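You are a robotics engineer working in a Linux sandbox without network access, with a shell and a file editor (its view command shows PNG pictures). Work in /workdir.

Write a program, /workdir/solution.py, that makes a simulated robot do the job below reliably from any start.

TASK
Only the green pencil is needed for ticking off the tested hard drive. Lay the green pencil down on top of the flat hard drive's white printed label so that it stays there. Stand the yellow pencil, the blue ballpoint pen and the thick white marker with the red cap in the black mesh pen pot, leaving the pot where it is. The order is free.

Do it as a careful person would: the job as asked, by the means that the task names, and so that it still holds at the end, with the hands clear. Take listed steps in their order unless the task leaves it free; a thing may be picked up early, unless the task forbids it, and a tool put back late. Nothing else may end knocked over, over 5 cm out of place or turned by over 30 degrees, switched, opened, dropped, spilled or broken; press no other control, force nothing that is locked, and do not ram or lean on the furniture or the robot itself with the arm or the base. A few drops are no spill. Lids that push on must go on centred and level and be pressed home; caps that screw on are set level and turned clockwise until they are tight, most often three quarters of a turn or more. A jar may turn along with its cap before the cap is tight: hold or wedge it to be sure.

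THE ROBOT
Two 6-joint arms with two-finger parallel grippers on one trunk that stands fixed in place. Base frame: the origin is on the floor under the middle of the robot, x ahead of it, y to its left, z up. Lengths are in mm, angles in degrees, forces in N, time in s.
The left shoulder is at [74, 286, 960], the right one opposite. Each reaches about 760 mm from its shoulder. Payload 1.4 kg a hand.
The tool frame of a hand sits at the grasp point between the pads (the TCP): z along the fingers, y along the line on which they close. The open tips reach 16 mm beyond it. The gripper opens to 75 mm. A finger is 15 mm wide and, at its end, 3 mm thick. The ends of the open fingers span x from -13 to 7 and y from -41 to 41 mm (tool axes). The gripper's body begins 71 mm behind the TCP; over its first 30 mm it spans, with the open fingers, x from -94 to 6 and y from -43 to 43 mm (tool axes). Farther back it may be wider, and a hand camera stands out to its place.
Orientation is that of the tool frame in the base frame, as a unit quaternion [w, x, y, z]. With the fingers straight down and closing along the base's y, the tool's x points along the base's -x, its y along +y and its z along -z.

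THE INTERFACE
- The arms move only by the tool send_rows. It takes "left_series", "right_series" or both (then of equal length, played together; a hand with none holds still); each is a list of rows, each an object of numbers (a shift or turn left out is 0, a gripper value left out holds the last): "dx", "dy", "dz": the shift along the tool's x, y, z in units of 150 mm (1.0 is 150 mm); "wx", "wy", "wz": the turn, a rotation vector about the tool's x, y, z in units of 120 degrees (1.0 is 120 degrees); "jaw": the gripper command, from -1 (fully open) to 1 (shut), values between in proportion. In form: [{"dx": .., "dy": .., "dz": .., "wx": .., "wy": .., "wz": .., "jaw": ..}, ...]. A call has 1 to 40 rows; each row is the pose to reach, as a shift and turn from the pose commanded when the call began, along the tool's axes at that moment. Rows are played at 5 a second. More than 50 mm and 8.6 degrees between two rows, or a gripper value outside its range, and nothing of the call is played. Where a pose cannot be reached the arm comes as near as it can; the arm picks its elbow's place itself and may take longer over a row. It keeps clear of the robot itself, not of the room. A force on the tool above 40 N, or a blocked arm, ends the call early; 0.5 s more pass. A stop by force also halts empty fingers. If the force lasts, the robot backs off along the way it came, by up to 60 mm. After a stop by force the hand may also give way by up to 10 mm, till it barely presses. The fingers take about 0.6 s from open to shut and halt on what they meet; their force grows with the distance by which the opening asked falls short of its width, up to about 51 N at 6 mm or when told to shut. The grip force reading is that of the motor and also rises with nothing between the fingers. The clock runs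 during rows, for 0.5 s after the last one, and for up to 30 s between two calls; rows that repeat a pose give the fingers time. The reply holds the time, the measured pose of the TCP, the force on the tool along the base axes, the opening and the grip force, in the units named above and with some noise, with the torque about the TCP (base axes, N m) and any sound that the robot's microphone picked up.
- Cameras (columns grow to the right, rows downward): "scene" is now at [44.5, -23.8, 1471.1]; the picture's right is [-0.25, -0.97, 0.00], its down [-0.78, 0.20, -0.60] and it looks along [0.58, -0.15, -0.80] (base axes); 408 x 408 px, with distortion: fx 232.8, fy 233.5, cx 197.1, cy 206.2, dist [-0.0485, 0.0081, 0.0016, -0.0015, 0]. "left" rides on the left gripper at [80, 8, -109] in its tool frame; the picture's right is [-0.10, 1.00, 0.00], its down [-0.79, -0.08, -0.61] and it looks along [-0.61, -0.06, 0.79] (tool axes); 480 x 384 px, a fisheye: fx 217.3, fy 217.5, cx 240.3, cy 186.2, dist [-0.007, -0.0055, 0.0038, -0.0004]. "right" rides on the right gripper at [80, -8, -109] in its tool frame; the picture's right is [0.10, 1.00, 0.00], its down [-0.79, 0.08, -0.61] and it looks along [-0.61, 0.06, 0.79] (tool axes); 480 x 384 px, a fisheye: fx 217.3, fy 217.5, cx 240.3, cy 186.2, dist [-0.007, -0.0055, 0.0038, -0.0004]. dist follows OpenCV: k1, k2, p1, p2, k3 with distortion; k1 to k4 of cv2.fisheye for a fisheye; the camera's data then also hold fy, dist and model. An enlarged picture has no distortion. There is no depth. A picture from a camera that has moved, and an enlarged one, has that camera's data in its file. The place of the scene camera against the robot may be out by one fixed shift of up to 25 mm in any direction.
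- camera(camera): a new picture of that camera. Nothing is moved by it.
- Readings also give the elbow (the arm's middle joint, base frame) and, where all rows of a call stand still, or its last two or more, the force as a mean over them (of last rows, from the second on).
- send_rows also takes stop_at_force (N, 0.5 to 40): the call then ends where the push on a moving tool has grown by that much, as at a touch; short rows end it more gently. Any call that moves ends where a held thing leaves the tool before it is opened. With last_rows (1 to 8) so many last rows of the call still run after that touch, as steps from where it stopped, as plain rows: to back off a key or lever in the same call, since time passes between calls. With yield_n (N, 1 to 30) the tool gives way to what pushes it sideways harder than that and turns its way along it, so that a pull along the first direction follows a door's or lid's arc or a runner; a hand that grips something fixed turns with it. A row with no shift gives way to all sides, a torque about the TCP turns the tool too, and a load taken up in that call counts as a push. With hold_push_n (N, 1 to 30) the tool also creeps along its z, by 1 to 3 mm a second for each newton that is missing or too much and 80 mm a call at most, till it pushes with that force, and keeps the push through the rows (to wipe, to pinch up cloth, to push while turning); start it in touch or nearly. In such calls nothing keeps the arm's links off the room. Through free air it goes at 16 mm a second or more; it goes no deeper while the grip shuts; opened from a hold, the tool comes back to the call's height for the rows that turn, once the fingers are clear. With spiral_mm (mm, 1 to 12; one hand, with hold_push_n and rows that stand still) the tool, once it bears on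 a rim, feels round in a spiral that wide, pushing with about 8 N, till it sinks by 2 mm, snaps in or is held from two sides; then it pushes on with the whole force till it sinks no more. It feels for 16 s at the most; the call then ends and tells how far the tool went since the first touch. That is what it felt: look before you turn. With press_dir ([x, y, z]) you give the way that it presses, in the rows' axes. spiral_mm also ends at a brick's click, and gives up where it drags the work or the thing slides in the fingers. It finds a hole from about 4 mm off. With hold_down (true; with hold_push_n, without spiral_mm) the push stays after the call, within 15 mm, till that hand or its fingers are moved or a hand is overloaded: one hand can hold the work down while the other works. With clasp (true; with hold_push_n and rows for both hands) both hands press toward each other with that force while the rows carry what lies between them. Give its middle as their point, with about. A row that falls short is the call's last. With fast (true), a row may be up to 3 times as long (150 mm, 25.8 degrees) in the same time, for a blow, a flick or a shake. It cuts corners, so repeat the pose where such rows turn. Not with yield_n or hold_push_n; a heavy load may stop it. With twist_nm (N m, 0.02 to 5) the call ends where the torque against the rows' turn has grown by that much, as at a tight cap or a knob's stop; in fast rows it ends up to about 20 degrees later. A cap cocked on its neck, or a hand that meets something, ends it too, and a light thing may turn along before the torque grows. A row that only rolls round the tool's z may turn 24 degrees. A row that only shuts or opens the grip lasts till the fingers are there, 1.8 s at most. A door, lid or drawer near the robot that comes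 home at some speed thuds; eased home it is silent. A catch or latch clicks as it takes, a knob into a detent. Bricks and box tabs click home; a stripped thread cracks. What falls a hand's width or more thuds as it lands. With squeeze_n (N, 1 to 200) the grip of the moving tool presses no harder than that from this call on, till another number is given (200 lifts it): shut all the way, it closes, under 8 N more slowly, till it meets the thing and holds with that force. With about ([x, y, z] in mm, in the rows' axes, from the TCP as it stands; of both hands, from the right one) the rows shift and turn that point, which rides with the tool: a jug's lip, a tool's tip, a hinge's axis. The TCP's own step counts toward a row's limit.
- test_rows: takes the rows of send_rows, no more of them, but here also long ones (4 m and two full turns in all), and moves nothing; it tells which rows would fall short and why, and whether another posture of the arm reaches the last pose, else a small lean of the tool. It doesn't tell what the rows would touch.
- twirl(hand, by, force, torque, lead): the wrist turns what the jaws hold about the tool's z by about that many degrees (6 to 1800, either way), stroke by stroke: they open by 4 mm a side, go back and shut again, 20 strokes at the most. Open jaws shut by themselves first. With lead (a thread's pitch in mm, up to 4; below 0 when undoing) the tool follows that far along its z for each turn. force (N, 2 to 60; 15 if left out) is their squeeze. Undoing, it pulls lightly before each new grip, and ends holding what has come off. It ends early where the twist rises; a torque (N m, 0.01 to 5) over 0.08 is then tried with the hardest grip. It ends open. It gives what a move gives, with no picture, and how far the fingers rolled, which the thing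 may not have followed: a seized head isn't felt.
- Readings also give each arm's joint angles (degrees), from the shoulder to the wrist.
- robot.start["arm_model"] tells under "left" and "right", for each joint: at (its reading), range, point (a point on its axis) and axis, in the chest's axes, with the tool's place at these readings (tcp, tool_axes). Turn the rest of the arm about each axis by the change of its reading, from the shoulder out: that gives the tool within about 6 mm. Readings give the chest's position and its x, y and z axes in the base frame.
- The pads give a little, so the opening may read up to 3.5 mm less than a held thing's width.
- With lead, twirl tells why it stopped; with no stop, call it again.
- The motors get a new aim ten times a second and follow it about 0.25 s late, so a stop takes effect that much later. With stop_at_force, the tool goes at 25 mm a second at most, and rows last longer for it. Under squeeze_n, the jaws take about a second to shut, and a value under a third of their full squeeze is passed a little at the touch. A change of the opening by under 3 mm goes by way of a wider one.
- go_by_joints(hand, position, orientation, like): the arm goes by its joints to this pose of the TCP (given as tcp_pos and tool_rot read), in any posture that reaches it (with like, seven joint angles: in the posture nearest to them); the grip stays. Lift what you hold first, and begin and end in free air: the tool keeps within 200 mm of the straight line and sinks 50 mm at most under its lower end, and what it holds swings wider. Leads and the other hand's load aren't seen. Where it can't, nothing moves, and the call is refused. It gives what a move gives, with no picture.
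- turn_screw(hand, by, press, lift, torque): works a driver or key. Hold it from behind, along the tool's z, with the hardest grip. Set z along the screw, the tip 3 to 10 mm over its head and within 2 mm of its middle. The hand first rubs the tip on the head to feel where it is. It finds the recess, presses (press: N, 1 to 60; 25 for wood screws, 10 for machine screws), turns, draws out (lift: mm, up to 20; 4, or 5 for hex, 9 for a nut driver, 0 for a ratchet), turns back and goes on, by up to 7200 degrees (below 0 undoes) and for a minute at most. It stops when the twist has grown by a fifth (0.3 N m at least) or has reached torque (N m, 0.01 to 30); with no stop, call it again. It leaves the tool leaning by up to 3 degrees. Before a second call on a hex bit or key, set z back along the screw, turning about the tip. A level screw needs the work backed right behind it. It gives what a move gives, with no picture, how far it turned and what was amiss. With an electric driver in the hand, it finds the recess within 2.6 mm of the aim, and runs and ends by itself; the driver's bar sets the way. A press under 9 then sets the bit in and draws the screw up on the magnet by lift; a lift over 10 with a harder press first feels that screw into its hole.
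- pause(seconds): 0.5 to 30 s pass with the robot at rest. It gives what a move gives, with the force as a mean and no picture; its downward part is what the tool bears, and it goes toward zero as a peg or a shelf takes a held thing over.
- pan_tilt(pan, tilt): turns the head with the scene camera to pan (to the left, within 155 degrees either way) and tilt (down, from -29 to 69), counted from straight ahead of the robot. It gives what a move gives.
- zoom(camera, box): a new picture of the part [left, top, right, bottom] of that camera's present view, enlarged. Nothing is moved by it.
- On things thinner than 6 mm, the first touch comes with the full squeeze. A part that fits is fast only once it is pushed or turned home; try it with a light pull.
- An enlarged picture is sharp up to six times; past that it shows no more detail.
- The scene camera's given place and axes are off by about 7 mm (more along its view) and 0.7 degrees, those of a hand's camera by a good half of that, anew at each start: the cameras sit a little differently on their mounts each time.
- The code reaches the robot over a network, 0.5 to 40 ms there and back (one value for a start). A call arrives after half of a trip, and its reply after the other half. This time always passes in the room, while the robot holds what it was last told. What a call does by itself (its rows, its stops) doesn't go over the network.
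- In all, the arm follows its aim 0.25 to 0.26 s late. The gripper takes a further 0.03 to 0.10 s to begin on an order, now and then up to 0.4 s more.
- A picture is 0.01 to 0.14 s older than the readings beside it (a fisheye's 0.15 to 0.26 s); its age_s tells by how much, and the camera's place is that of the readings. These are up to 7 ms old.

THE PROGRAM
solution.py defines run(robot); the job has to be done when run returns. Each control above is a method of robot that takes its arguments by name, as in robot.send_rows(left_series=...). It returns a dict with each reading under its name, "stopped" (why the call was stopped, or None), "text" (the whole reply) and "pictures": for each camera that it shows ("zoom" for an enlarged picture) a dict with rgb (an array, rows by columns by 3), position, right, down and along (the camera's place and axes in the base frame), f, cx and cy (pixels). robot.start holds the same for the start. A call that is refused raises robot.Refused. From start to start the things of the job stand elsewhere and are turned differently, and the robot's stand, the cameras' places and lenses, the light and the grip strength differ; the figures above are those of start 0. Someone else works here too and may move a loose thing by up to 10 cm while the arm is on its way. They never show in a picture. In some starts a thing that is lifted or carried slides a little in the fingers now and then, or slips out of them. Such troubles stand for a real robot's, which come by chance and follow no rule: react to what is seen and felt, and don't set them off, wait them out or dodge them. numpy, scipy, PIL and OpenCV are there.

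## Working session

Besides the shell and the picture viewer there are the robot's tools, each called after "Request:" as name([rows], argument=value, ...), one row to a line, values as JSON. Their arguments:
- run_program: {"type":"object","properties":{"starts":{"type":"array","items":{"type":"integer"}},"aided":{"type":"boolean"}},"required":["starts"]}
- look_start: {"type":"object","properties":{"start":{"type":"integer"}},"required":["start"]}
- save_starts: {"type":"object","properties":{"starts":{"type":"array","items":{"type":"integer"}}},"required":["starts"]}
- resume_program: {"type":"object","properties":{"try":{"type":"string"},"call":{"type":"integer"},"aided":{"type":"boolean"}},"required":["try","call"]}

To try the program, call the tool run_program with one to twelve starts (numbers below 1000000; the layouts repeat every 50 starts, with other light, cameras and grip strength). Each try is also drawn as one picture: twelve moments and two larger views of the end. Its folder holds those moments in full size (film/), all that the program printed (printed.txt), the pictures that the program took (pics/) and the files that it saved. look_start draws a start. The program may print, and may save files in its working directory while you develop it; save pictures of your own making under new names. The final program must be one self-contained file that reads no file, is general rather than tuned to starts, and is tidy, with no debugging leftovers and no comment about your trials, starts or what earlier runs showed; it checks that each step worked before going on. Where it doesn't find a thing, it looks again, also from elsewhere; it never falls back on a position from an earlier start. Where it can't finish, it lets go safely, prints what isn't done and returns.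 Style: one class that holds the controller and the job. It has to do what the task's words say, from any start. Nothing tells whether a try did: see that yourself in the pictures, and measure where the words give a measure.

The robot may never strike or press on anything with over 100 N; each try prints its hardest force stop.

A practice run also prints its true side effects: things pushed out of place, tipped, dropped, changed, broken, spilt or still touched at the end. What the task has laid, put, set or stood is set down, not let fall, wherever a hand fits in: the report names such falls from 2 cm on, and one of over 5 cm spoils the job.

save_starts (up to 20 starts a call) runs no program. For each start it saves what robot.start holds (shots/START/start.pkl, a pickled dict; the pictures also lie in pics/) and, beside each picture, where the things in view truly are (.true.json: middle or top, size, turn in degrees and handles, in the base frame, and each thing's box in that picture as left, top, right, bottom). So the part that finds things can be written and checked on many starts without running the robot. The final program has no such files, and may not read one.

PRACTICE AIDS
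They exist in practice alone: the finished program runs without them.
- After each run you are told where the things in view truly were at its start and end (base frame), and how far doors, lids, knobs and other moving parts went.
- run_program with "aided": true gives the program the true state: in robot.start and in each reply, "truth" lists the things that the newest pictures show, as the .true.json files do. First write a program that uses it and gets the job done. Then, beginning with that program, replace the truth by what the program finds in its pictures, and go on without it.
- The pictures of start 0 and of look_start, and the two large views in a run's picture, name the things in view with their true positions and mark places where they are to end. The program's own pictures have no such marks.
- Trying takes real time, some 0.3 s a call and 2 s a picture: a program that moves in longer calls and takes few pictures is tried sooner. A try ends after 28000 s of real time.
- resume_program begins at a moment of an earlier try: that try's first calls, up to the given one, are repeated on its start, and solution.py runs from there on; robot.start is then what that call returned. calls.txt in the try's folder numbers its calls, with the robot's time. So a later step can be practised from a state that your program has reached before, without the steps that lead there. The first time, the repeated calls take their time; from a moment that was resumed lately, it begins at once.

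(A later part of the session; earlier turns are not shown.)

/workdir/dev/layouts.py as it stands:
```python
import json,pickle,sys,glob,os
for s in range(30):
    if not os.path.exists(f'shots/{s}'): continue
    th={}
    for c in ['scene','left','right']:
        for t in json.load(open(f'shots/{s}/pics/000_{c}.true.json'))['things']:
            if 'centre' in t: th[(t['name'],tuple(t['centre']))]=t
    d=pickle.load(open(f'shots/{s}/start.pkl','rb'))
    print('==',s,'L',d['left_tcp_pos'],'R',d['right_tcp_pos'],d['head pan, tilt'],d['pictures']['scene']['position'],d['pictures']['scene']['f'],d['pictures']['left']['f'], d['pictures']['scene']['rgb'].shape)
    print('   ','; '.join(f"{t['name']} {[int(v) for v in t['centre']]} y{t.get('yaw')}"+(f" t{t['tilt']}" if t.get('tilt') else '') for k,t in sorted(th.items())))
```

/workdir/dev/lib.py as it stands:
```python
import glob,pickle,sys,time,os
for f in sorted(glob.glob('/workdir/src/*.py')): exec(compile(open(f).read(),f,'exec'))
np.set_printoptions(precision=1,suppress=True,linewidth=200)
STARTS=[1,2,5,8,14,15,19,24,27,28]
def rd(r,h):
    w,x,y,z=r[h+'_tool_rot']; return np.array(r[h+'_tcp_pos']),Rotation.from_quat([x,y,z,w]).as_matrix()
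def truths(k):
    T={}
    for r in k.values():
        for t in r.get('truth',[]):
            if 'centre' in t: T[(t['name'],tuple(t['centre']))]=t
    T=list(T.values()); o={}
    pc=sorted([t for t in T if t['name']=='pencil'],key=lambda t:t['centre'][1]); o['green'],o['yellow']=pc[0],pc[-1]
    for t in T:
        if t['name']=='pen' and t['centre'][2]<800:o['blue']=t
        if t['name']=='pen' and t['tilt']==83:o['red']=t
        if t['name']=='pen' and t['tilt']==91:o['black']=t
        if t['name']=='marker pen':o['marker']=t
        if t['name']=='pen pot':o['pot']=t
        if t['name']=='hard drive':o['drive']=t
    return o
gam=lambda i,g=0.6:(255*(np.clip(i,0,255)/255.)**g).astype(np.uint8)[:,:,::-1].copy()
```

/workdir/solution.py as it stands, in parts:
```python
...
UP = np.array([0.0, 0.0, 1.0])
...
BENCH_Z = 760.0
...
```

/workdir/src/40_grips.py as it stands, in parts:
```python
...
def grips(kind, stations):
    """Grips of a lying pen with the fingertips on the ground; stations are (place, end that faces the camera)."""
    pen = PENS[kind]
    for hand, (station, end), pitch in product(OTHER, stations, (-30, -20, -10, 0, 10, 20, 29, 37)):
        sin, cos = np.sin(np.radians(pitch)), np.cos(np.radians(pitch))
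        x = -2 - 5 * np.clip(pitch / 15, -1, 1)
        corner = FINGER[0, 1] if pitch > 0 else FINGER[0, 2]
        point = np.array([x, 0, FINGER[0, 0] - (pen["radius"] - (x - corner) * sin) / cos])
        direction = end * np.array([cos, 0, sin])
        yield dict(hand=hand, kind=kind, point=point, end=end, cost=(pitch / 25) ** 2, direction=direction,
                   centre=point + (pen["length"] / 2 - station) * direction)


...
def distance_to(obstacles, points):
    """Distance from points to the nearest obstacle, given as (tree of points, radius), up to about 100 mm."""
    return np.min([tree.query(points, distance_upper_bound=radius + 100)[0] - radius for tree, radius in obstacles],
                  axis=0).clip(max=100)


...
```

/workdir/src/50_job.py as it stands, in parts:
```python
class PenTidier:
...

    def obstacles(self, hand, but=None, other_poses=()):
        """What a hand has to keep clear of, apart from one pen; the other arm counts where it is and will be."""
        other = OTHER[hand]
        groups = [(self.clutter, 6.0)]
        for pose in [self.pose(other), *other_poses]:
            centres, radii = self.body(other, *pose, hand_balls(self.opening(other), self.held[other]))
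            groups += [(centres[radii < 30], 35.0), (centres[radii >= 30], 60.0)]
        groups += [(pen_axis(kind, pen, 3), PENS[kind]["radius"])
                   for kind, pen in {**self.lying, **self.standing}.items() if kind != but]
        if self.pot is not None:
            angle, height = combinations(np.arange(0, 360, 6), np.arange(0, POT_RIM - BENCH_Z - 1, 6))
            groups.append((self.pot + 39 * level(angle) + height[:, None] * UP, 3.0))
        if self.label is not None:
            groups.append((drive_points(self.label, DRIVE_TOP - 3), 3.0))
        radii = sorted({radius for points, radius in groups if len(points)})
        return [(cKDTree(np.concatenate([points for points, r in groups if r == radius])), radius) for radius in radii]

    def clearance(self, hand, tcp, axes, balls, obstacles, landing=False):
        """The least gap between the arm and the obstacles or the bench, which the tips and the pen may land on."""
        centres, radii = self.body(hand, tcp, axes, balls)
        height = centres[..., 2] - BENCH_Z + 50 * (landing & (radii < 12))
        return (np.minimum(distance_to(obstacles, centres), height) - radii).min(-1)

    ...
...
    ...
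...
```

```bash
        tcp, axes, _ = forward(hand, ndimage.uniform_filter1d(np.pad(way, ((20, 20), (0, 0)), "edge"), 31, axis=0))
        turns = np.linalg.norm(rotvec(axes[1:] @ axes[:-1].transpose(0, 2, 1)), axis=1)
        pace = 1.0 if self.held[hand] is None else 0.75
        rows = np.cumsum(np.maximum(np.linalg.norm(np.diff(tcp, axis=0), axis=1) / 38, turns / 6.8) / pace)
        share = np.linspace(0, 1, int(rows[-1] * 1.15) + 3)[1:]
        picks = np.searchsorted(rows, rows[-1] * (0.75 * share + 0.25 * share ** 2 * (3 - 2 * share)))
        picks = [*np.minimum(picks + 1, len(tcp) - 1), -1]
        self.send(hand, [(tcp[i], axes[i]) for i in picks], opening)

    def park(self, hand):
        """Raises a hand out of the scene camera's view of the bench, with its fingertips before the wall."""
        side = np.sign(ARM_BASE[hand][1])
        (shift, spin), tcp = self.error[hand], np.array([470, 450 * side, 1170])
        if np.linalg.norm(self.reading(hand)[0] - tcp) > 30:
            opening = FULL_OPENING if self.held[hand] is None else None
            self.travel(hand, (tcp + shift, spin @ tool_axes(np.array(15 * side), np.array(100))), opening)

    def come_down(self, hand, goal, up, heights):
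        """Goes to the given heights over a pose in turn."""
        for height in heights:
            self.slide(hand, (goal[0] + height * up, goal[1]))
            if (self.pose(hand)[0] - goal[0]) @ up > height + 12:
                raise RuntimeError(f"something is in the way of the {hand} hand")

    def touch_down(self, hand, goal, up):
        """Goes on down in small steps till the hand stays behind, which is where it bears lightly on something."""
        while (self.pose(hand)[0] - goal[0]) @ up > -14:
            before = self.pose(hand)[0]
            self.shift(hand, -3 * up)
            if (before - self.pose(hand)[0]) @ up < 1.5:
                return
        raise RuntimeError(f"the {hand} hand met nothing to set down on")

    # ------------------------------------------------------------ looking

    def scene_view(self, box):
        view = as_view(self.robot.zoom(camera="scene", box=[float(v) for v in box])["pictures"]["zoom"])
        return dict(view, position=view["position"] + self.scene_lift * UP)

    def hand_view(self, hand, box=None):
        if box is None:
            view = as_view(self.robot.camera(camera=hand)["pictures"][hand])
        else:
            view = as_view(self.robot.zoom(camera=hand, box=[float(v) for v in box])["pictures"]["zoom"])
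        return dict(view, position=view["position"] + view["axes"] @ self.mount[hand])

    def on_map(self, hand, view):
        shift, spin = self.error[hand]
        return moved(view, self.reading(hand)[0], np.concatenate([rotvec(spin), shift]))

    def measure_mount(self, hand):
        """Finds where the hand's camera truly sits from where it shows the fingertips."""
        view, (tcp, axes) = self.hand_view(hand, [155, 85, 325, 255]), self.reading(hand)
        tips = tcp + (TIP_CORNER + [0, self.opening(hand) / 2, 0]) * [[1, -1, 1], [1, 1, 1]] @ axes.T
        pixels = [finger_tip(view, guess) for guess in project(view, tips)]
        if all(pixel is not None for pixel in pixels):
            self.mount[hand] = least_squares(
                lambda x: (project(dict(view, position=view["position"] + view["axes"] @ x), tips) - pixels).ravel(),
                np.zeros(3), bounds=(-16, 16)).x

    def look(self, hand):
        """A picture of the hand's camera, fitted to the map by the bench's grain, which tells where the hand is."""
        raw, tcp = self.hand_view(hand), self.reading(hand)[0]
        hidden = own_hand_mask(raw, *self.reading(hand), self.opening(hand))
        for doubt in (16, 90) if hand in self.placed else (90,):
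            change = register(self.on_map(hand, raw), hidden, self.bench, self.pose(hand)[0], doubt)
            if change is not None:
                shift, spin = self.error[hand]
                self.error[hand] = shift + change[3:], turn(change[:3]) @ spin
                self.placed.add(hand)
                return dict(self.on_map(hand, raw), hidden=hidden)
        raise RuntimeError(f"the {hand} hand's picture does not fit the map")

    def survey(self):
        """Maps the bench with the arms out of view and finds the things on it."""
        for hand in sorted(OTHER, key=lambda hand: -self.pose(hand)[0][2]):
            self.park(hand)
        self.now = self.robot.pan_tilt(pan=0, tilt=52)
        scene = as_view(self.robot.camera(camera="scene")["pictures"]["scene"])
        self.scene = dict(scene, position=scene["position"] + self.scene_lift * UP)
        tiles = [self.scene_view(box) for box in tile_boxes(self.scene)]
        if self.map is None:
            for hand in OTHER:
                self.measure_mount(hand)
            self.scene_lift = (scene["position"][2] - BENCH_Z) * (1 / map_scale(top_view(tiles)) - 1)
            for view in [self.scene, *tiles]:
                view["position"] = view["position"] + self.scene_lift * UP
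        self.map = top_view(tiles)
        self.bench = grain(log_grey(self.map), self.map["rgb"].max(-1) > 0)
        self.edge = find_front_edge(self.map)
        self.note_pot([self.map])
        self.label = find_label(self.map)
        self.lying = {}
        for kind in (*FOR_THE_POT, "green"):
            self.note_lying_pen(self.map, kind)
        self.clutter = find_clutter(self.map, self.outlines(), self.edge)

    def outlines(self):
        """For each known thing, points that span it."""
        outlines = [np.concatenate([pen_axis(kind, pen, 40) + PENS[kind]["radius"] * level(angle)
                                    for angle in range(0, 360, 45)])
                    for kind, pen in {**self.lying, **self.standing}.items()]
        if self.pot is not None:
            outlines.append(self.pot_space(146))
        if self.label is not None:
            outlines.append(np.concatenate([drive_points(self.label, z) for z in (BENCH_Z, DRIVE_TOP)]))
        return outlines

    def pot_space(self, height):
        angle, z = combinations(np.arange(0, 360, 20), (0, height))
        return self.pot + POT_OUTSIDE * level(angle) + z[:, None] * UP

    def note_pot(self, views):
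        """Finds the pot; the pens in it go along if it has been moved."""
        pot, score = find_pot(views)
        if score < 0.33:
            return False
        for pen in self.standing.values():
            pen["centre"] = pen["centre"] + pot - self.pot
        self.pot = pot
        return True

    def note_lying_pen(self, view, kind):
        pen = None if kind in self.standing else find_lying_pen(view, kind)
        if pen is None:
            return
        if self.pot is not None and np.linalg.norm((pen_axis(kind, pen) - self.pot)[:, :2], axis=1).min() < POT_INSIDE:
            return
        if self.label is not None:
            eye = view["position"]
            raised = on_plane(eye, pen["centre"] - eye, DRIVE_TOP + PENS[kind]["radius"])
            if (np.abs(on_label(self.label, raised)) < DRIVE_SIZE / 2).all():
                pen = settle_lying_pen(view, kind, raised, bearing(pen["direction"]))
        self.lying[kind] = pen

    def watch(self, hand, points, other_poses=()):
        """Brings a hand to where its camera shows the points from the side, past the other hand."""
        middle = points.mean(0) * [1, 1, 0]
        azimuth, distance, height, tilt = combinations(
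            np.arange(-150, 151, 15), np.arange(120, 441, 40), (1000, 1040, 1080, 1120), np.arange(10, 61, 10))
        tcp, axes = middle - distance[:, None] * level(azimuth) + height[:, None] * UP, tool_axes(azimuth, tilt)
        rays = np.einsum("nji,nkj->nki", axes, points - tcp[:, None]) - CAMERA_AT
        rise = np.degrees(np.arctan2(-rays[..., 0], rays[..., 2]))
        cost = self.reach_cost(hand, tcp, axes) + np.linalg.norm(rays, axis=-1).mean(-1) / 70
        cost += 3 * shortfall(rise.min(-1), 14, -4) + 3 * shortfall(-rise.max(-1), -46, -60)
        cost += 3 * (level(azimuth) @ unit(middle - self.scene["position"] * [1, 1, 0])) ** 4
        for _, other_axes in other_poses:
            cost += 6 * (level(azimuth) @ level(bearing(other_axes[:, 2]))).clip(0) ** 8
        best = np.argsort(cost)[:250]
        gaps = self.clearance(hand, tcp[best], axes[best], hand_balls(FULL_OPENING),
                              self.obstacles(hand, other_poses=other_poses))
        cost = cost[best] + 5 * shortfall(gaps, 60, 25)
        if not np.isfinite(cost.min()):
            raise RuntimeError(f"the {hand} hand has no place to look from")
        self.travel(hand, (tcp[best[cost.argmin()]], axes[best[cost.argmin()]]), FULL_OPENING)
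        return self.look(hand)

    def close_views(self, watchers, points):
        """Enlarged views of the points from the scene camera and from the watching hands' views."""
        views = [self.scene_view(zoom_box(self.scene, points))]
        return views + [self.on_map(hand, self.hand_view(hand, zoom_box(view, points)))
                        for hand, view in watchers.items()]

    def note_pot_pens(self, views, kinds):
        """Finds which of these pens stand in the pot, and how."""
        self.standing = {}
        for kind in ("marker", "yellow", "blue", "red", "black"):
            if kind in kinds:
                pen = find_standing_pen(views, kind, self.pot, self.standing)
                if pen["score"] > 0.25:
                    self.standing[kind] = pen

    def inspect_pot(self, hands, kinds):
        space = self.pot_space(175)
        views = self.close_views({hand: self.watch(hand, space) for hand in hands}, space)
        self.note_pot(views)
        self.note_pot_pens(views, {*kinds, *self.standing})

    # ------------------------------------------------------------ planning

    def landing_costs(self, grip, centres, directions, rolls):
        """For each pose of a lying pen and each roll about it: the tool's pose and the cost of reaching it."""
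        directions, rolls = np.broadcast_arrays(directions[:, None], np.array(rolls, float)[:, None])
        tcp, axes = holding_poses(grip, centres[:, None], directions, turn((directions * rolls).reshape(-1, 3)).reshape(
            *rolls.shape, 3) @ -UP)
        cost = np.maximum(self.reach_cost(grip["hand"], tcp, axes), self.reach_cost(grip["hand"], tcp + 75 * UP, axes))
        return tcp, axes, cost + (rolls[..., 0] / (3.5 + PENS[grip["kind"]]["radius"])) ** 2

    def best_landing(self, grip, centres, directions, extra, rolls, obstacles):
        """The best of the ways to have the gripped pen lie at one of the poses: (cost, tool pose, which pose)."""
        tcp, axes, cost = self.landing_costs(grip, centres, directions, rolls)
        cost = cost + np.reshape(extra, (-1, 1))
        best = np.unravel_index(np.argsort(cost, axis=None)[:min(40, max(np.isfinite(cost).sum(), 1))], cost.shape)
        tcp, axes, cost = tcp[best], axes[best], cost[best]
        balls = hand_balls(2 * PENS[grip["kind"]]["radius"] + 16)
        gaps = [self.clearance(grip["hand"], tcp + rise * UP, axes, balls, obstacles, True) for rise in (0, 35, 70)]
        cost = cost + 8 * shortfall(np.min(gaps, 0), 16, 0)
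        i = cost.argmin()
        return cost[i], (tcp[i], axes[i]), best[0][i]

    def best_pick(self, grip, obstacles):
        pen = self.lying[grip["kind"]]
        return self.best_landing(grip, pen["centre"][None], pen["direction"][None], grip["cost"],
                                 (0, -4, 4, -8, 8, -12, 12), obstacles)[:2]

    def best_insertion(self, grip, obstacles, stay=False):
        """The best way to stand the gripped pen in the pot: (cost, tool pose, the pen's way up, its rise to hover)."""
        hand, pen = grip["hand"], PENS[grip["kind"]]
        angle, out, lean = combinations(np.arange(0, 360, 20), (-8, 0, 8, 15, 21), (3, 8, 14))
        feet = self.pot + out[:, None] * level(angle) + (POT_FLOOR - BENCH_Z) * UP
        ups = unit(UP + np.tan(np.radians(lean))[:, None] * level(angle))
        gap = distance_to(obstacles, feet[:, None] + ups[:, None] * np.arange(5, 170, 7)[:, None]).min(-1)
        slot_cost = 7 * shortfall(gap - pen["radius"], 13, 1) + (21 - out) / 25
        slots = np.argsort(slot_cost)[:70]
        slot, azimuth = combinations(slots, np.arange(-130, 131, 10))
        slot = slot.astype(int)
        up = ups[slot]
        tcp, axes = holding_poses(grip, feet[slot] + up * pen["length"] / 2, -grip["end"] * up, level(azimuth))
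        tops = [pen_axis(*item)[:, 2].max() for item in self.standing.items()]
        rise = (max([POT_RIM + 48, *tops]) + 12 - POT_FLOOR) / up[:, 2]
        cost = slot_cost[slot] + np.maximum(self.reach_cost(hand, tcp, axes),
                                            self.reach_cost(hand, tcp + (rise[:, None] + 20) * up, axes))
        ahead = unit((self.pot - self.scene["position"]) * [1, 1, 0])
        to_come = sum(kind not in self.standing for kind in FOR_THE_POT if kind not in (grip["kind"], "yellow"))
        beyond = ((feet[slot] + 120 * up - self.pot) * level(azimuth)).sum(-1)
        cost += 2 * (level(azimuth) @ ahead).clip(0) ** 12 + to_come * (40 - beyond) / 25
        if stay:
            here = self.pose(hand)
            cost += np.linalg.norm(rotvec(axes @ here[1].T), axis=1) / 10
            cost += np.linalg.norm(tcp + rise[:, None] * up - here[0], axis=1) / 15
        best = np.argsort(cost)[:min(600, max(np.isfinite(cost).sum(), 1))]
        balls = hand_balls(2 * pen["radius"] + 8)
        gaps = [self.clearance(hand, tcp[best] + k * up[best], axes[best], balls, obstacles) for k in (0, 22)]
        cost = cost[best] + 16 * shortfall(np.min(gaps, 0), 12, -5)
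        i = best[cost.argmin()]
        return cost.min(), (tcp[i], axes[i]), up[i], rise[i]

    def label_spots(self, hand):
        """Ways for the pencil to lie across the label's middle: centres, directions and costs."""
        headings = self.label["heading"] + np.arange(0, 360, 7.5)
        centres = np.tile(self.label["centre"] + PENS["green"]["radius"] * UP, (len(headings), 1))
        ends = centres[:, None] + level(headings)[:, None] * np.array([-86, -74, -62, 62, 74, 86])[:, None]
        gap = distance_to(self.obstacles(hand, "green"), ends + 16 * UP).min(-1)
        aslant = np.sin(np.radians(headings - self.label["heading"])) ** 2
        return centres, level(headings), 6 * shortfall(gap, 16, 4) + aslant

    def free_spots(self, hand, kind):
        """Ways for a pen to lie on bare bench: centres, directions and costs."""
        x, y, heading = combinations(np.arange(30, 200, 30), np.arange(-420, 421, 35), np.arange(0, 360, 20))
        centres = np.stack([x + self.edge[0] + self.edge[1] * y, y, np.full(len(x), BENCH_Z + PENS[kind]["radius"])], 1)
        line = centres[:, None] + level(heading)[:, None] * np.linspace(-0.5, 0.5, 9)[:, None] * PENS[kind]["length"]
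        inside = (line[..., 0] - self.edge[0] - self.edge[1] * line[..., 1]).min(-1)
        cost = 4 * shortfall(distance_to(self.obstacles(hand, kind), line).min(-1), 70, 22)
        cost += 3 * shortfall(inside, 50, 8)
        free = np.isfinite(cost)
        return centres[free], level(heading[free]), cost[free]

    def plan(self, kind):
        """The grip for the pen and, if no good one does the job from where it lies, spots to lay it on first."""
        pen = PENS[kind]
        middle = [(pen["length"] / 2, 1), (pen["length"] / 2, -1)]
        obstacles = {hand: self.obstacles(hand, kind) for hand in OTHER}
        if kind == "green":
            spots = {hand: self.label_spots(hand) for hand in OTHER}
            choices = list(grips(kind, middle))
        else:
            choices = list(grips(kind, zip(pen["grips"], (1, -1))))

        @cache
        def onward(i):
            grip, hand = choices[i], choices[i]["hand"]
            if kind == "green":
                return self.best_landing(grip, *spots[hand], LAYING_ROLLS, obstacles[hand])[0]
            return self.best_insertion(grip, obstacles[hand])[0] + (2 if (kind, grip["end"]) == ("blue", -1) else 0)

        picks = [self.best_pick(grip, obstacles[grip["hand"]])[0] for grip in choices]
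        cost, i = min((pick + (onward(i) if np.isfinite(pick) else 0), i) for i, pick in enumerate(picks))
        options = [(cost, choices[i], None)]
        effort = 4 + 4 * self.shifts[kind]
        if cost > effort + 3:
            centres, directions, extra = self.free_spots("left", kind)
            extra = extra + np.min([self.landing_costs(grip, centres, directions, [0])[2][:, 0] + grip["cost"]
                                    + onward(i) for i, grip in enumerate(choices)], 0)
            for grip in grips(kind, middle):
                cost = self.best_pick(grip, obstacles[grip["hand"]])[0]
                if np.isfinite(cost):
                    cost += self.best_landing(grip, centres, directions, extra, (0, -6, 6), obstacles[grip["hand"]])[0]
                    options.append((cost + effort, grip, (centres, directions, extra)))
        cost, grip, spots = min(options, key=lambda option: option[0])
        if not np.isfinite(cost):
            raise RuntimeError(f"no way to reach the {pen['name']}")
        return grip, spots

    # ------------------------------------------------------------ handling

    def holds(self, hand):
        grip = self.held[hand]
        return grip is not None and -4.5 < self.opening(hand) - 2 * PENS[grip["kind"]]["radius"] < 5

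    def check_hold(self, hand):
        if not self.holds(hand):
            raise RuntimeError(f"the {hand} hand does not hold the pen")

    def pick(self, grip):
        hand, kind = grip["hand"], grip["kind"]
        obstacles = self.obstacles(hand, kind)
        tcp, axes = self.best_pick(grip, obstacles)[1]
        self.travel(hand, (tcp + 75 * UP, axes), FULL_OPENING)
        self.come_down(hand, (tcp, axes), UP, [50])
        view, pen = self.look(hand), self.lying[kind]
        seen = settle_lying_pen(view, kind, pen["centre"], bearing(pen["direction"]))
        if seen["score"] < 0.4 or np.linalg.norm(seen["centre"] - pen["centre"]) > 9:
            raise RuntimeError(f"the {PENS[kind]['name']} is not where it was")
        cost, goal = self.best_pick(grip, obstacles)
        if not np.isfinite(cost):
            raise RuntimeError(f"the {PENS[kind]['name']} is out of this grip's reach")
        self.set_opening(hand, 2 * PENS[kind]["radius"] + 16)
        self.come_down(hand, goal, UP, [28, 14, 5])
        self.touch_down(hand, goal, UP)
        self.set_opening(hand, 0)
        slip = (goal[0] - self.pose(hand)[0]) @ pen["direction"]
        self.held[hand] = dict(grip, centre=grip["centre"] + slip * grip["direction"])
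        del self.lying[kind]
        self.check_hold(hand)
        self.shift(hand, 85 * UP)
        self.check_hold(hand)

    def let_go(self, hand, up, rise):
        self.set_opening(hand, self.opening(hand) + 9)
        self.held[hand] = None
        self.shift(hand, rise * up)

    def lay(self, hand, spots, check=None):
        """Lays the held pen on the best of the spots; check may renew them from a look close over them."""
        grip = self.held[hand]
        for _ in range(4):
            cost, goal, _ = self.best_landing(grip, *spots, LAYING_ROLLS, self.obstacles(hand))
            if not np.isfinite(cost):
                break
            self.travel(hand, (goal[0] + 75 * UP, goal[1]))
            self.come_down(hand, goal, UP, [50])
            view = self.look(hand)
            if check is not None and not check(view):
                spots = self.label_spots(hand)
                continue
            self.come_down(hand, goal, UP, [28, 14, 5])
            self.touch_down(hand, goal, UP)
            self.check_hold(hand)
            return self.let_go(hand, UP, 85)
        raise RuntimeError(f"no place to lay the {PENS[grip['kind']]['name']}")

    def label_stays(self, view):
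        """Whether the view shows the label where it was; if not, finds it anew."""
        seen = settle_label(view, self.label["centre"], self.label["heading"])
        if seen["score"] > 0.15 and np.linalg.norm(seen["centre"] - self.label["centre"]) < 5:
            return True
        self.survey()
        if self.label is None:
            raise RuntimeError("the label is not in sight")
        return False

    def insert(self, hand):
        """Stands the held pen in the pot while the other hand watches."""
        kind, watcher = self.held[hand]["kind"], OTHER[hand]
        watchers = {}
        for attempt in range(6):
            cost, goal, up, rise = self.best_insertion(self.held[hand], self.obstacles(hand), stay=attempt > 0)
            if not np.isfinite(cost):
                break
            hover, (tcp, axes) = (goal[0] + rise * up, goal[1]), self.pose(hand)
            if watchers and np.linalg.norm(hover[0] - tcp) < 14 and np.linalg.norm(rotvec(hover[1] @ axes.T)) < 9:
                self.come_down(hand, goal, up, [rise - 8, 120, 95, 70, 45, 20, 6])
                self.touch_down(hand, goal, up)
                self.check_hold(hand)
                self.let_go(hand, up, rise / 2)
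                self.park(hand)
                views = self.close_views(watchers, self.pot_space(175))
                self.note_pot(views)
                return self.note_pot_pens(views, {kind, *self.standing})
            self.travel(hand, (hover[0] + 20 * up, hover[1]))
            self.come_down(hand, goal, up, [rise])
            space = np.concatenate([self.pot_space(100), self.pose(hand)[0] + 25 * np.array([UP, -UP])])
            watchers = watchers or {watcher: self.watch(watcher, space, [goal])}
            views = self.close_views(watchers, space)
            self.note_pot(views)
            self.note_held_pen(hand, views)
        raise RuntimeError(f"no way to stand the {PENS[kind]['name']} in the pot")

    def note_held_pen(self, hand, views):
        """Corrects the hand's place and the pen's place in it by what the views show."""
        grip, (tcp, axes) = self.held[hand], self.pose(hand)
        self.check_hold(hand)
        point = tcp + axes @ grip["point"]
        guess = dict(centre=tcp + axes @ grip["centre"], direction=axes @ grip["direction"])
        pen = find_held_pen(views, grip["kind"], guess, point, axes)
        if pen["score"] < 0.25:
            raise RuntimeError(f"the {PENS[grip['kind']]['name']} does not show in the hand")
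        aside = pen["centre"] - point - (pen["centre"] - point) @ pen["direction"] * pen["direction"]
        self.error[hand] = self.error[hand][0] + aside, self.error[hand][1]
        self.held[hand] = dict(grip, centre=axes.T @ (pen["centre"] - tcp - aside), direction=axes.T @ pen["direction"])

    # ------------------------------------------------------------ the job

    def undone(self):
        kinds = [kind for kind in FOR_THE_POT if kind not in self.standing]
        pencil = self.lying.get("green")
        if None in (pencil, self.label) or (np.abs(on_label(self.label, pencil["centre"])) > LABEL_SIZE / 2 - 12).any():
            kinds.append("green")
        return kinds

    def handle(self, kind):
        if kind not in self.lying or (self.label if kind == "green" else self.pot) is None:
            raise RuntimeError(f"the {PENS[kind]['name']} or its place is not in sight")
        grip, spots = self.plan(kind)
        hand = grip["hand"]
        self.pick(grip)
        if spots is not None:
            self.shifts[kind] += 1
            self.lay(hand, spots)
        elif kind == "green":
            self.lay(hand, self.label_spots(hand), self.label_stays)
        else:
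            self.insert(hand)

    def recover(self):
        """Takes the hands up out of the way and puts down what they still hold."""
        for hand in OTHER:
            if self.held[hand] is not None and not self.holds(hand):
                self.held[hand] = None
                self.set_opening(hand, 24)
            if self.pose(hand)[0][2] < 960:
                self.shift(hand, 80 * UP)
        for hand in OTHER:
            if self.held[hand] is not None:
                self.park(OTHER[hand])
                self.lay(hand, self.free_spots(hand, self.held[hand]["kind"]))

    def work(self):
        self.survey()
        self.inspect_pot(OTHER, ("red", "black"))
        for hand in OTHER:
            self.park(hand)
        failures = dict.fromkeys(PENS, 0)
        for _ in range(16):
            kinds = [kind for kind in self.undone() if failures[kind] < 4]
            if not kinds:
                break
            try:
                self.handle(kinds[0])
            except RuntimeError as trouble:
                print("Trying again:", trouble)
                failures[kinds[0]] += 1
                self.recover()
            self.survey()
        print("Not done: " + ", ".join(PENS[kind]["name"] for kind in self.undone()) if self.undone() else "Done.")


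def run(robot):
    PenTidier(robot).work()
EOF
python3 - <<'EOF'
s=open('/workdir/src/00_head.py').read()
s=s.replace("import cv2\n","from functools import cache\nfrom itertools import product\n\nimport cv2\n")
s=s.replace("FULL_OPENING, SQUEEZE = 75.0, 25.0\n","FULL_OPENING, SQUEEZE = 75.0, 25.0\nLAYING_ROLLS = (0, -5, 5, -10, 10, -15, 15)\n")
open('/workdir/src/00_head.py','w').write(s)
s=open('/workdir/src/20_pictures.py').read()
s=s.replace("return (change, rays, points) if good.sum()","return change if good.sum()").replace("fit a hand's view to the map, with the pairs used; None","fit a hand's view to the map; None")
s=s.replace('''def top_view(tiles):''','''def zoom_box(view, points):
    """The square part of a view that shows the points."""
    pixels, size = project(view, points), np.array(view["rgb"].shape[1::-1])
    half = np.clip(np.ptp(pixels, axis=0).max() / 2 + 8, 34, 115)
    middle = np.clip((pixels.min(0) + pixels.max(0)) / 2, half, size - 1 - half)
    return np.concatenate([middle - half, middle + half])


def tile_boxes(view):
    """Parts of the scene camera's view that cover the map at about its grain when enlarged."""
    corners = project(view, map_points(BENCH_Z)[[10, -20]][:, [40, -40]]).reshape(-1, 2)
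    size = view["rgb"].shape[0] * view["f"] / 1050
    low, high = corners.min(0).clip(0), corners.max(0).clip(0, view["rgb"].shape[0] - 1)
    counts = np.ceil((high - low - size) / (0.94 * size)).astype(int) + 1
    return [[u, v, u + size, v + size] for u, v in product(*map(np.linspace, low, high - size, counts))]


def top_view(tiles):''')
open('/workdir/src/20_pictures.py','w').write(s)
s=open('/workdir/src/30_things.py').read()
s=s.replace('''def find_pot(views, near=None, within=0.0):''','''def map_scale(view):
    """How large the top view shows things, by the pencils."""
    pencils = [find_lying_pen(view, kind) for kind in ("yellow", "green")]
    scales = np.clip([pencil_scale(view, pencil) for pencil in pencils if pencil is not None], 0.95, 1.05)
    return (scales.sum() + 0.3) / (len(scales) + 0.3)


def find_pot(views):''').replace('''    if near is not None:
        total = total * (np.linalg.norm(points - near, axis=-1) <= within)
''','')
s=s.replace('''def pen_axis(''','''def on_label(label, point):
    """A point's place along and across the label, from its middle."""
    return level(label["heading"] + np.array([0, 90])) @ (point - label["centre"])


def drive_points(label, height):
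    along, across = combinations(*[np.linspace(-size / 2, size / 2, 16) for size in DRIVE_SIZE])
    offsets = np.stack([along, across], 1) @ level(label["heading"] + np.array([0, 90]))
    return label["centre"] * [1, 1, 0] + offsets + height * UP


def pen_axis(''')
open('/workdir/src/30_things.py','w').write(s)
EOF
cat > dev/t_plan.py <<'EOF'
exec(open('dev/lib.py').read())
def make(s):
    r=pickle.load(open(f'shots/{s}/start.pkl','rb'))
    import json
    T=truths({i:dict(truth=(lambda j: j if isinstance(j,list) else j.get('things',j.get('truth')))(json.load(open(f)))) for i,f in enumerate(glob.glob(f'shots/{s}/pics/*.true.json'))})
    class R: start=r
    j=PenTidier(R()); j.now=dict(r)
    for h,sg in(('left',1),('right',-1)):
        x,y,z,w=Rotation.from_matrix(tool_axes(np.array(15*sg),np.array(100))).as_quat(); j.now[h+'_tcp_pos']=[470,450*sg,1170]; j.now[h+'_tool_rot']=[w,x,y,z]; j.aim[h]=j.reading(h)
    j.scene=dict(position=np.array([45,0,1470.])); j.map=1
    j.pot=np.array(T['pot']['centre'])*[1,1,0]+760*UP
    j.lying={k:dict(centre=np.array(T[k]['centre']),direction=level(np.array(T[k]['yaw']))) for k in('marker','blue','yellow','green')}
    for k in('red','black'):
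        c=np.array(T[k]['centre']); j.standing[k]=dict(centre=c,direction=-unit(UP+0.12*unit((c-j.pot)*[1,1,0])))
    j.label=dict(centre=np.array(T['drive']['centre'])*[1,1,0]+DRIVE_TOP*UP,heading=T['drive']['yaw'])
    e=min(p['centre'][0] for p in j.lying.values()); j.edge=(340+50*((e-360)//50 if e<460 else 2),0.)
    return j
if __name__=='__main__':
  for s in map(int,sys.argv[1:]):
    j=make(s); o=[]; t0=time.time()
    for kind in('blue','marker','yellow','green'):
        txt=kind[0]+':'
        for it in range(3):
            try: g,spots=j.plan(kind)
            except RuntimeError as e: txt+=' FAIL'; break
            h=g['hand']; ob=j.obstacles(h,kind); pc,pp=j.best_pick(g,ob); al=np.degrees(np.arcsin(g['direction'][2]*g['end']))
            txt+=f" {h[0]}{g['end']:+d} a{al:.0f} p{pc:.1f}"
            if spots is not None:
                c,pose,i=j.best_landing(g,*spots,LAYING_ROLLS,ob); j.lying[kind]=dict(centre=spots[0][i],direction=spots[1][i]); j.shifts[kind]+=1; txt+=' >>'; continue
            if kind=='green': txt+=f" l{j.best_landing(g,*j.label_spots(h),LAYING_ROLLS,ob)[0]:.1f}"; break
            c,(p,R),up,rise=j.best_insertion(g,ob); gap=j.clearance(h,p,R,hand_balls(2*PENS[kind]['radius']+8),ob)
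            txt+=f" i{c:.1f} gap{gap:.0f} az{bearing(R[:,2]):.0f}"
            cen=p+R@g['centre']; foot=cen-up*PENS[kind]['length']/2; out=unit(up*[1,1,0]); top=j.pot+98*UP+out*(37-PENS[kind]['radius']); u=unit(top-foot)
            j.standing[kind]=dict(centre=foot+u*PENS[kind]['length']/2,direction=u); del j.lying[kind]; break
        o.append(txt)
    print(s,' | '.join(o),round(time.time()-t0),flush=True)
EOF
head -c 300 shots/0/pics/*scene*.true.json; (python3 dev/t_plan.py $(seq 0 14) > /tmp/a.txt 2>&1 & python3 dev/t_plan.py $(seq 15 29) > /tmp/b.txt 2>&1; wait); cat /tmp/a.txt /tmp/b.txt
```

```text
{"time_s": 0.0, "things": [{"name": "pencil", "centre": [415.0, -151.0, 764.0], "size": [172.0, 8.0, 8.0], "yaw": 88.0, "tilt": 0, "foot_top_z": [760.0, 768.0], "box": [176, 233, 225, 244]}, {"name": "hard drive", "centre": [597.0, -298.0, 764.0], "size": [100.0, 70.0, 9.0], "yaw": 80.0, "tilt": 0, 0 b: r+1 a-10 p0.4 i2.8 gap10 az30 | m: l-1 a-20 p0.7 >> l+1 a10 p0.2 i2.3 gap12 az30 | y: r-1 a10 p0.2 i5.1 gap9 az10 | g: r+1 a10 p0.2 l6.8 4
1 b: r+1 a20 p2.3 i2.2 gap11 az30 | m: l+1 a-10 p0.2 i4.0 gap6 az-90 | y: l-1 a10 p0.2 i3.5 gap8 az-30 | g: r+1 a-20 p0.6 l6.0 3
2 b: FAIL | m: l-1 a-10 p0.2 >> l-1 a0 p0.0 i4.0 gap13 az-60 | y: l-1 a10 p0.2 i1.4 gap11 az-20 | g: FAIL 6
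3 b: r+1 a10 p0.2 i2.5 gap15 az40 | m: l-1 a0 p0.0 i3.9 gap6 az-80 | y: l+1 a10 p0.2 i2.2 gap10 az-30 | g: r-1 a-20 p0.6 l6.0 3
4 b: r+1 a0 p0.9 i2.3 gap14 az70 | m: l+1 a0 p0.0 i1.8 gap13 az-80 | y: l+1 a-10 p0.2 >> r+1 a0 p0.0 i2.0 gap11 az80 | g: r-1 a-20 p0.7 l6.0 6
5 b: l+1 a20 p2.0 i1.5 gap10 az-40 | m: l+1 a0 p0.2 i1.8 gap13 az-80 | y: l-1 a-10 p0.2 >> l+1 a0 p0.0 i2.2 gap14 az-70 | g: FAIL 5
6 b: r+1 a-20 p0.9 >> r+1 a0 p0.0 i2.4 gap16 az50 | m: l+1 a0 p0.0 i1.7 gap12 az-60 | y: r+1 a0 p1.2 i1.9 gap14 az90 | g: r+1 a-20 p0.6 l6.2 6
7 b: r+1 a29 p2.4 i2.3 gap12 az58 | m: l-1 a10 p0.2 i3.6 gap6 az-61 | y: l-1 a-10 p0.5 >> r+1 a0 p0.0 i1.9 gap11 az60 | g: r-1 a0 p0.0 l6.2 6
8 b: l+1 a10 p0.4 i2.1 gap13 az-40 | m: l+1 a0 p1.7 i2.7 gap8 az-40 | y: l+1 a10 p0.2 i1.9 gap12 az-40 | g: r-1 a-20 p0.6 l6.4 3
9 b: r+1 a0 p0.0 i2.3 gap12 az50 | m: l-1 a0 p0.0 i1.8 gap12 az-70 | y: l+1 a0 p0.0 i3.2 gap10 az-60 | g: r-1 a10 p0.2 l7.1 4
10 b: l+1 a-10 p1.0 i1.9 gap9 az-40 | m: l+1 a0 p0.2 i1.8 gap11 az-80 | y: l-1 a-30 p1.5 >> l+1 a10 p0.2 i4.0 gap8 az-70 | g: r-1 a-30 p1.4 l6.4 6
11 b: l+1 a-20 p0.7 >> l+1 a0 p0.0 i1.5 gap9 az-20 | m: l+1 a10 p0.2 i1.6 gap12 az-50 | y: l+1 a29 p3.5 i3.9 gap8 az-39 | g: r-1 a-30 p1.4 l7.0 6
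12 b: r+1 a-10 p1.7 i2.7 gap9 az30 | m: l+1 a0 p0.0 i6.5 gap12 az-40 | y: r+1 a20 p0.6 i2.1 gap12 az61 | g: r+1 a10 p0.2 l7.3 3
13 b: l+1 a29 p3.6 i2.4 gap14 az-31 | m: l+1 a-10 p0.2 i5.5 gap7 az-20 | y: l+1 a0 p0.0 i1.9 gap13 az-70 | g: r+1 a-30 p1.4 l7.1 3
14 b: l+1 a-30 p9.9 >> l-1 a10 p0.2 i2.7 gap9 az40 | m: l+1 a-10 p0.2 >> l+1 a10 p0.2 i2.2 gap12 az40 | y: l+1 a0 p0.0 i2.8 gap10 az-40 | g: r+1 a-30 p1.4 l6.5 8
15 b: r-1 a-30 p1.4 >> r+1 a-10 p0.2 i1.6 gap9 az60 | m: l+1 a-10 p0.2 i6.6 gap7 az50 | y: l+1 a0 p0.0 i2.4 gap11 az-50 | g: r+1 a-10 p0.2 l6.3 5
16 b: l+1 a20 p3.2 i1.5 gap9 az-60 | m: l+1 a10 p0.2 i1.8 gap12 az-60 | y: l+1 a10 p0.2 i3.5 gap10 az-30 | g: r+1 a-10 p0.2 l6.3 3
17 b: r+1 a29 p2.6 i2.4 gap13 az61 | m: l+1 a10 p0.2 i1.7 gap13 az-70 | y: l+1 a0 p0.3 i3.1 gap11 az-70 | g: r+1 a-30 p1.4 l8.6 3
18 b: r-1 a-20 p1.3 >> r+1 a0 p0.0 i2.4 gap14 az80 | m: l-1 a-10 p0.2 i4.2 gap6 az-30 | y: r-1 a-10 p0.5 i3.4 gap10 az80 | g: r-1 a10 p0.2 l6.2 6
19 b: r+1 a10 p2.0 i3.1 gap8 az80 | m: l-1 a10 p0.2 i1.8 gap12 az-40 | y: l+1 a10 p0.2 i3.5 gap9 az-80 | g: r+1 a0 p0.0 l6.2 3
20 b: r+1 a-30 p1.4 >> r+1 a0 p0.0 i2.4 gap10 az-20 | m: l+1 a-10 p0.3 >> l-1 a0 p0.0 i1.8 gap13 az-60 | y: r-1 a10 p0.2 i4.1 gap7 az50 | g: r-1 a-20 p0.6 l6.0 7
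21 b: r+1 a0 p0.0 i2.2 gap13 az80 | m: l+1 a0 p0.0 i1.8 gap13 az-80 | y: l+1 a10 p0.2 i2.1 gap10 az-80 | g: r+1 a10 p0.2 l6.1 4
22 b: l-1 a-30 p1.8 >> l+1 a-10 p0.2 i2.1 gap10 az-90 | m: l-1 a0 p0.0 i1.8 gap12 az-60 | y: r+1 a29 p2.7 i1.9 gap18 az59 | g: r+1 a10 p0.2 l6.6 5
23 b: FAIL | m: l+1 a-10 p2.2 i5.3 gap8 az-49 | y: l+1 a0 p0.4 i3.1 gap15 az-50 | g: r-1 a-20 p0.6 l6.4 6
24 b: r-1 a-30 p1.4 >> r+1 a10 p0.2 i2.3 gap11 az60 | m: l-1 a-10 p0.3 >> l+1 a10 p0.2 i3.6 gap6 az-61 | y: r+1 a0 p0.3 i2.0 gap11 az50 | g: r-1 a10 p0.2 l6.1 8
25 b: r+1 a-30 p1.4 >> r+1 a-10 p0.2 i1.9 gap9 az-20 | m: l+1 a0 p0.0 i2.5 gap12 az-70 | y: l-1 a0 p0.3 i3.9 gap10 az-70 | g: r+1 a-10 p0.2 l6.3 6
26 b: r+1 a-30 p1.4 >> r+1 a0 p0.0 i2.4 gap12 az80 | m: l+1 a-10 p0.2 >> l-1 a10 p0.2 i1.5 gap12 az-70 | y: r-1 a20 p0.7 i3.3 gap11 az80 | g: r-1 a-10 p0.2 l6.3 8
27 b: FAIL | m: l-1 a10 p0.2 i3.9 gap11 az-60 | y: l+1 a10 p0.2 i1.5 gap10 az-50 | g: r+1 a-20 p0.6 l6.0 4
28 b: FAIL | m: l+1 a-30 p1.4 >> l+1 a0 p0.0 i4.0 gap10 az-70 | y: l+1 a-10 p2.9 i3.4 gap14 az40 | g: r+1 a-30 p1.4 l10.4 6
29 b: r+1 a-20 p0.6 i3.4 gap9 az-20 | m: l-1 a10 p0.2 i6.5 gap10 az-79 | y: l+1 a0 p0.0 i1.9 gap15 az-80 | g: r+1 a10 p0.2 l6.1 2
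```

```bash
cd /workdir && python3 - <<'EOF'
s=open('src/40_grips.py').read()
s=s.replace("(-30, -20, -10, 0, 10, 20, 29, 37)","(-45, -38, -30, -20, -10, 0, 10, 20, 29, 37)")
open('src/40_grips.py','w').write(s)
s=open('src/50_job.py').read()
s=s.replace("for grip in grips(kind, middle):\n                cost","for grip in grips(kind, product(pen[\"length\"] * np.array([0.2, 0.5, 0.8]), (1, -1))):\n                cost")
s=s.replace("(0, -4, 4, -8, 8, -12, 12), obstacles","(0, -4, 4, -8, 8, -12, 12, -16, 16), obstacles")
s=s.replace('''        height = centres[..., 2] - BENCH_Z + 50 * (landing & (radii < 12))
        return (np.minimum(distance_to(obstacles, centres), height) - radii).min(-1)''','''        gaps = np.minimum(distance_to(obstacles, centres), centres[..., 2] - BENCH_Z + 50 * (landing & (radii < 12)))
        return (gaps - radii).min(-1)''')
s=s.replace('''    def obstacles(self, hand, but=None, other_poses=()):
        """What a hand has to keep clear of, apart from one pen; the other arm counts where it is and will be."""''','''    def obstacles(self, hand, but=(), other_poses=()):
        """What a hand has to keep clear of, but for the things named; the other arm counts where it is and will be."""''')
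s=s.replace("if kind != but]","if kind not in but]").replace('''        if self.label is not None:
            groups.append''','''        if self.label is not None and "drive" not in but:
            groups.append''')
s=s.replace('self.obstacles(hand, "green"), ends + 16 * UP)','self.obstacles(hand, ("green", "drive")), ends + 6 * UP)')
s=s.replace('self.obstacles(hand, kind), line)','self.obstacles(hand, [kind]), line)')
s=s.replace('''obstacles = {hand: self.obstacles(hand, kind) for hand in OTHER}''','''obstacles = {hand: self.obstacles(hand, [kind]) for hand in OTHER}''')
s=s.replace('''                return self.best_landing(grip, *spots[hand], LAYING_ROLLS, obstacles[hand])[0]''','''                return self.best_landing(grip, *spots[hand], LAYING_ROLLS, self.obstacles(hand, (kind, "drive")))[0]''')
s=s.replace("obstacles = self.obstacles(hand, kind)\n","obstacles = self.obstacles(hand, [kind])\n")
s=s.replace("self.best_landing(grip, *spots, LAYING_ROLLS, self.obstacles(hand))","self.best_landing(grip, *spots, LAYING_ROLLS, self.obstacles(hand, [\"drive\"] if check else ()))")
open('src/50_job.py','w').write(s)
s=open('dev/t_plan.py').read().replace("j.obstacles(h,kind)","j.obstacles(h,[kind])").replace("j.label_spots(h),LAYING_ROLLS,ob","j.label_spots(h),LAYING_ROLLS,j.obstacles(h,[kind,'drive'])")
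open('dev/t_plan.py','w').write(s)
EOF
(python3 dev/t_plan.py 2 5 14 17 > /tmp/a.txt 2>&1 & python3 dev/t_plan.py 23 27 28 11 > /tmp/b.txt 2>&1; wait); cat /tmp/a.txt /tmp/b.txt; python3 dev/layouts.py | grep -A1 -E "^== (23|27|28) " | grep -o -E "(pen|hard drive) \[[0-9 ,-]*76[45]\] y[-0-9.]*"
```

```text
2 b: l+1 a-30 p2.3 >> l+1 a10 p0.2 i1.8 gap9 az-20 | m: l-1 a0 p0.0 >> l+1 a0 p0.0 i1.8 gap13 az-60 | y: l-1 a20 p0.6 i4.0 gap8 az-50 | g: r-1 a-45 p3.3 l0.5 9
5 b: l+1 a20 p2.0 i1.5 gap10 az-40 | m: l+1 a0 p0.2 i1.8 gap13 az-80 | y: l-1 a0 p0.0 >> l+1 a0 p0.0 i2.2 gap14 az-70 | g: r-1 a-45 p3.3 l3.9 7
14 b: r+1 a-38 p2.3 >> r+1 a-10 p0.2 i2.5 gap9 az40 | m: l+1 a0 p0.0 >> l+1 a10 p0.2 i2.2 gap12 az40 | y: l+1 a0 p0.0 i2.8 gap10 az-40 | g: r+1 a-30 p1.4 l0.5 9
17 b: r+1 a29 p2.6 i2.4 gap13 az61 | m: l+1 a10 p0.2 i1.7 gap13 az-70 | y: l+1 a0 p0.3 i3.1 gap11 az-70 | g: r+1 a-38 p2.3 l0.0 3
23 b: l+1 a-38 p2.5 >> l+1 a0 p0.0 i2.2 gap13 az-40 | m: l+1 a0 p0.0 >> l+1 a0 p0.0 i2.8 gap8 az-50 | y: l+1 a0 p0.4 i1.9 gap11 az-50 | g: r-1 a-20 p0.6 l0.1 10
27 b: r+1 a-38 p2.3 >> r+1 a-10 p0.2 i2.4 gap9 az70 | m: l-1 a10 p0.2 i2.7 gap12 az50 | y: l+1 a10 p0.2 i2.1 gap12 az-61 | g: r+1 a10 p0.2 l0.4 5
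28 b: r-1 a-30 p1.4 >> r+1 a0 p0.0 i1.8 gap12 az60 | m: l+1 a-20 p0.6 >> l-1 a10 p0.2 i2.3 gap12 az40 | y: r-1 a-10 p0.5 >> r+1 a0 p0.0 i2.2 gap14 az70 | g: r+1 a-38 p2.3 l0.0 10
11 b: l+1 a-10 p0.3 >> l+1 a-10 p0.2 i2.4 gap10 az-20 | m: l+1 a0 p0.0 i6.3 gap14 az-60 | y: l-1 a0 p3.1 i2.0 gap14 az-50 | g: r-1 a-30 p1.4 l0.8 5
hard drive [591, -207, 764] y50.0
pen [610, -56, 765] y126.0
hard drive [545, -89, 764] y53.0
pen [617, 24, 765] y-179.0
hard drive [661, -240, 764] y31.0
pen [634, -123, 765] y18.0
```

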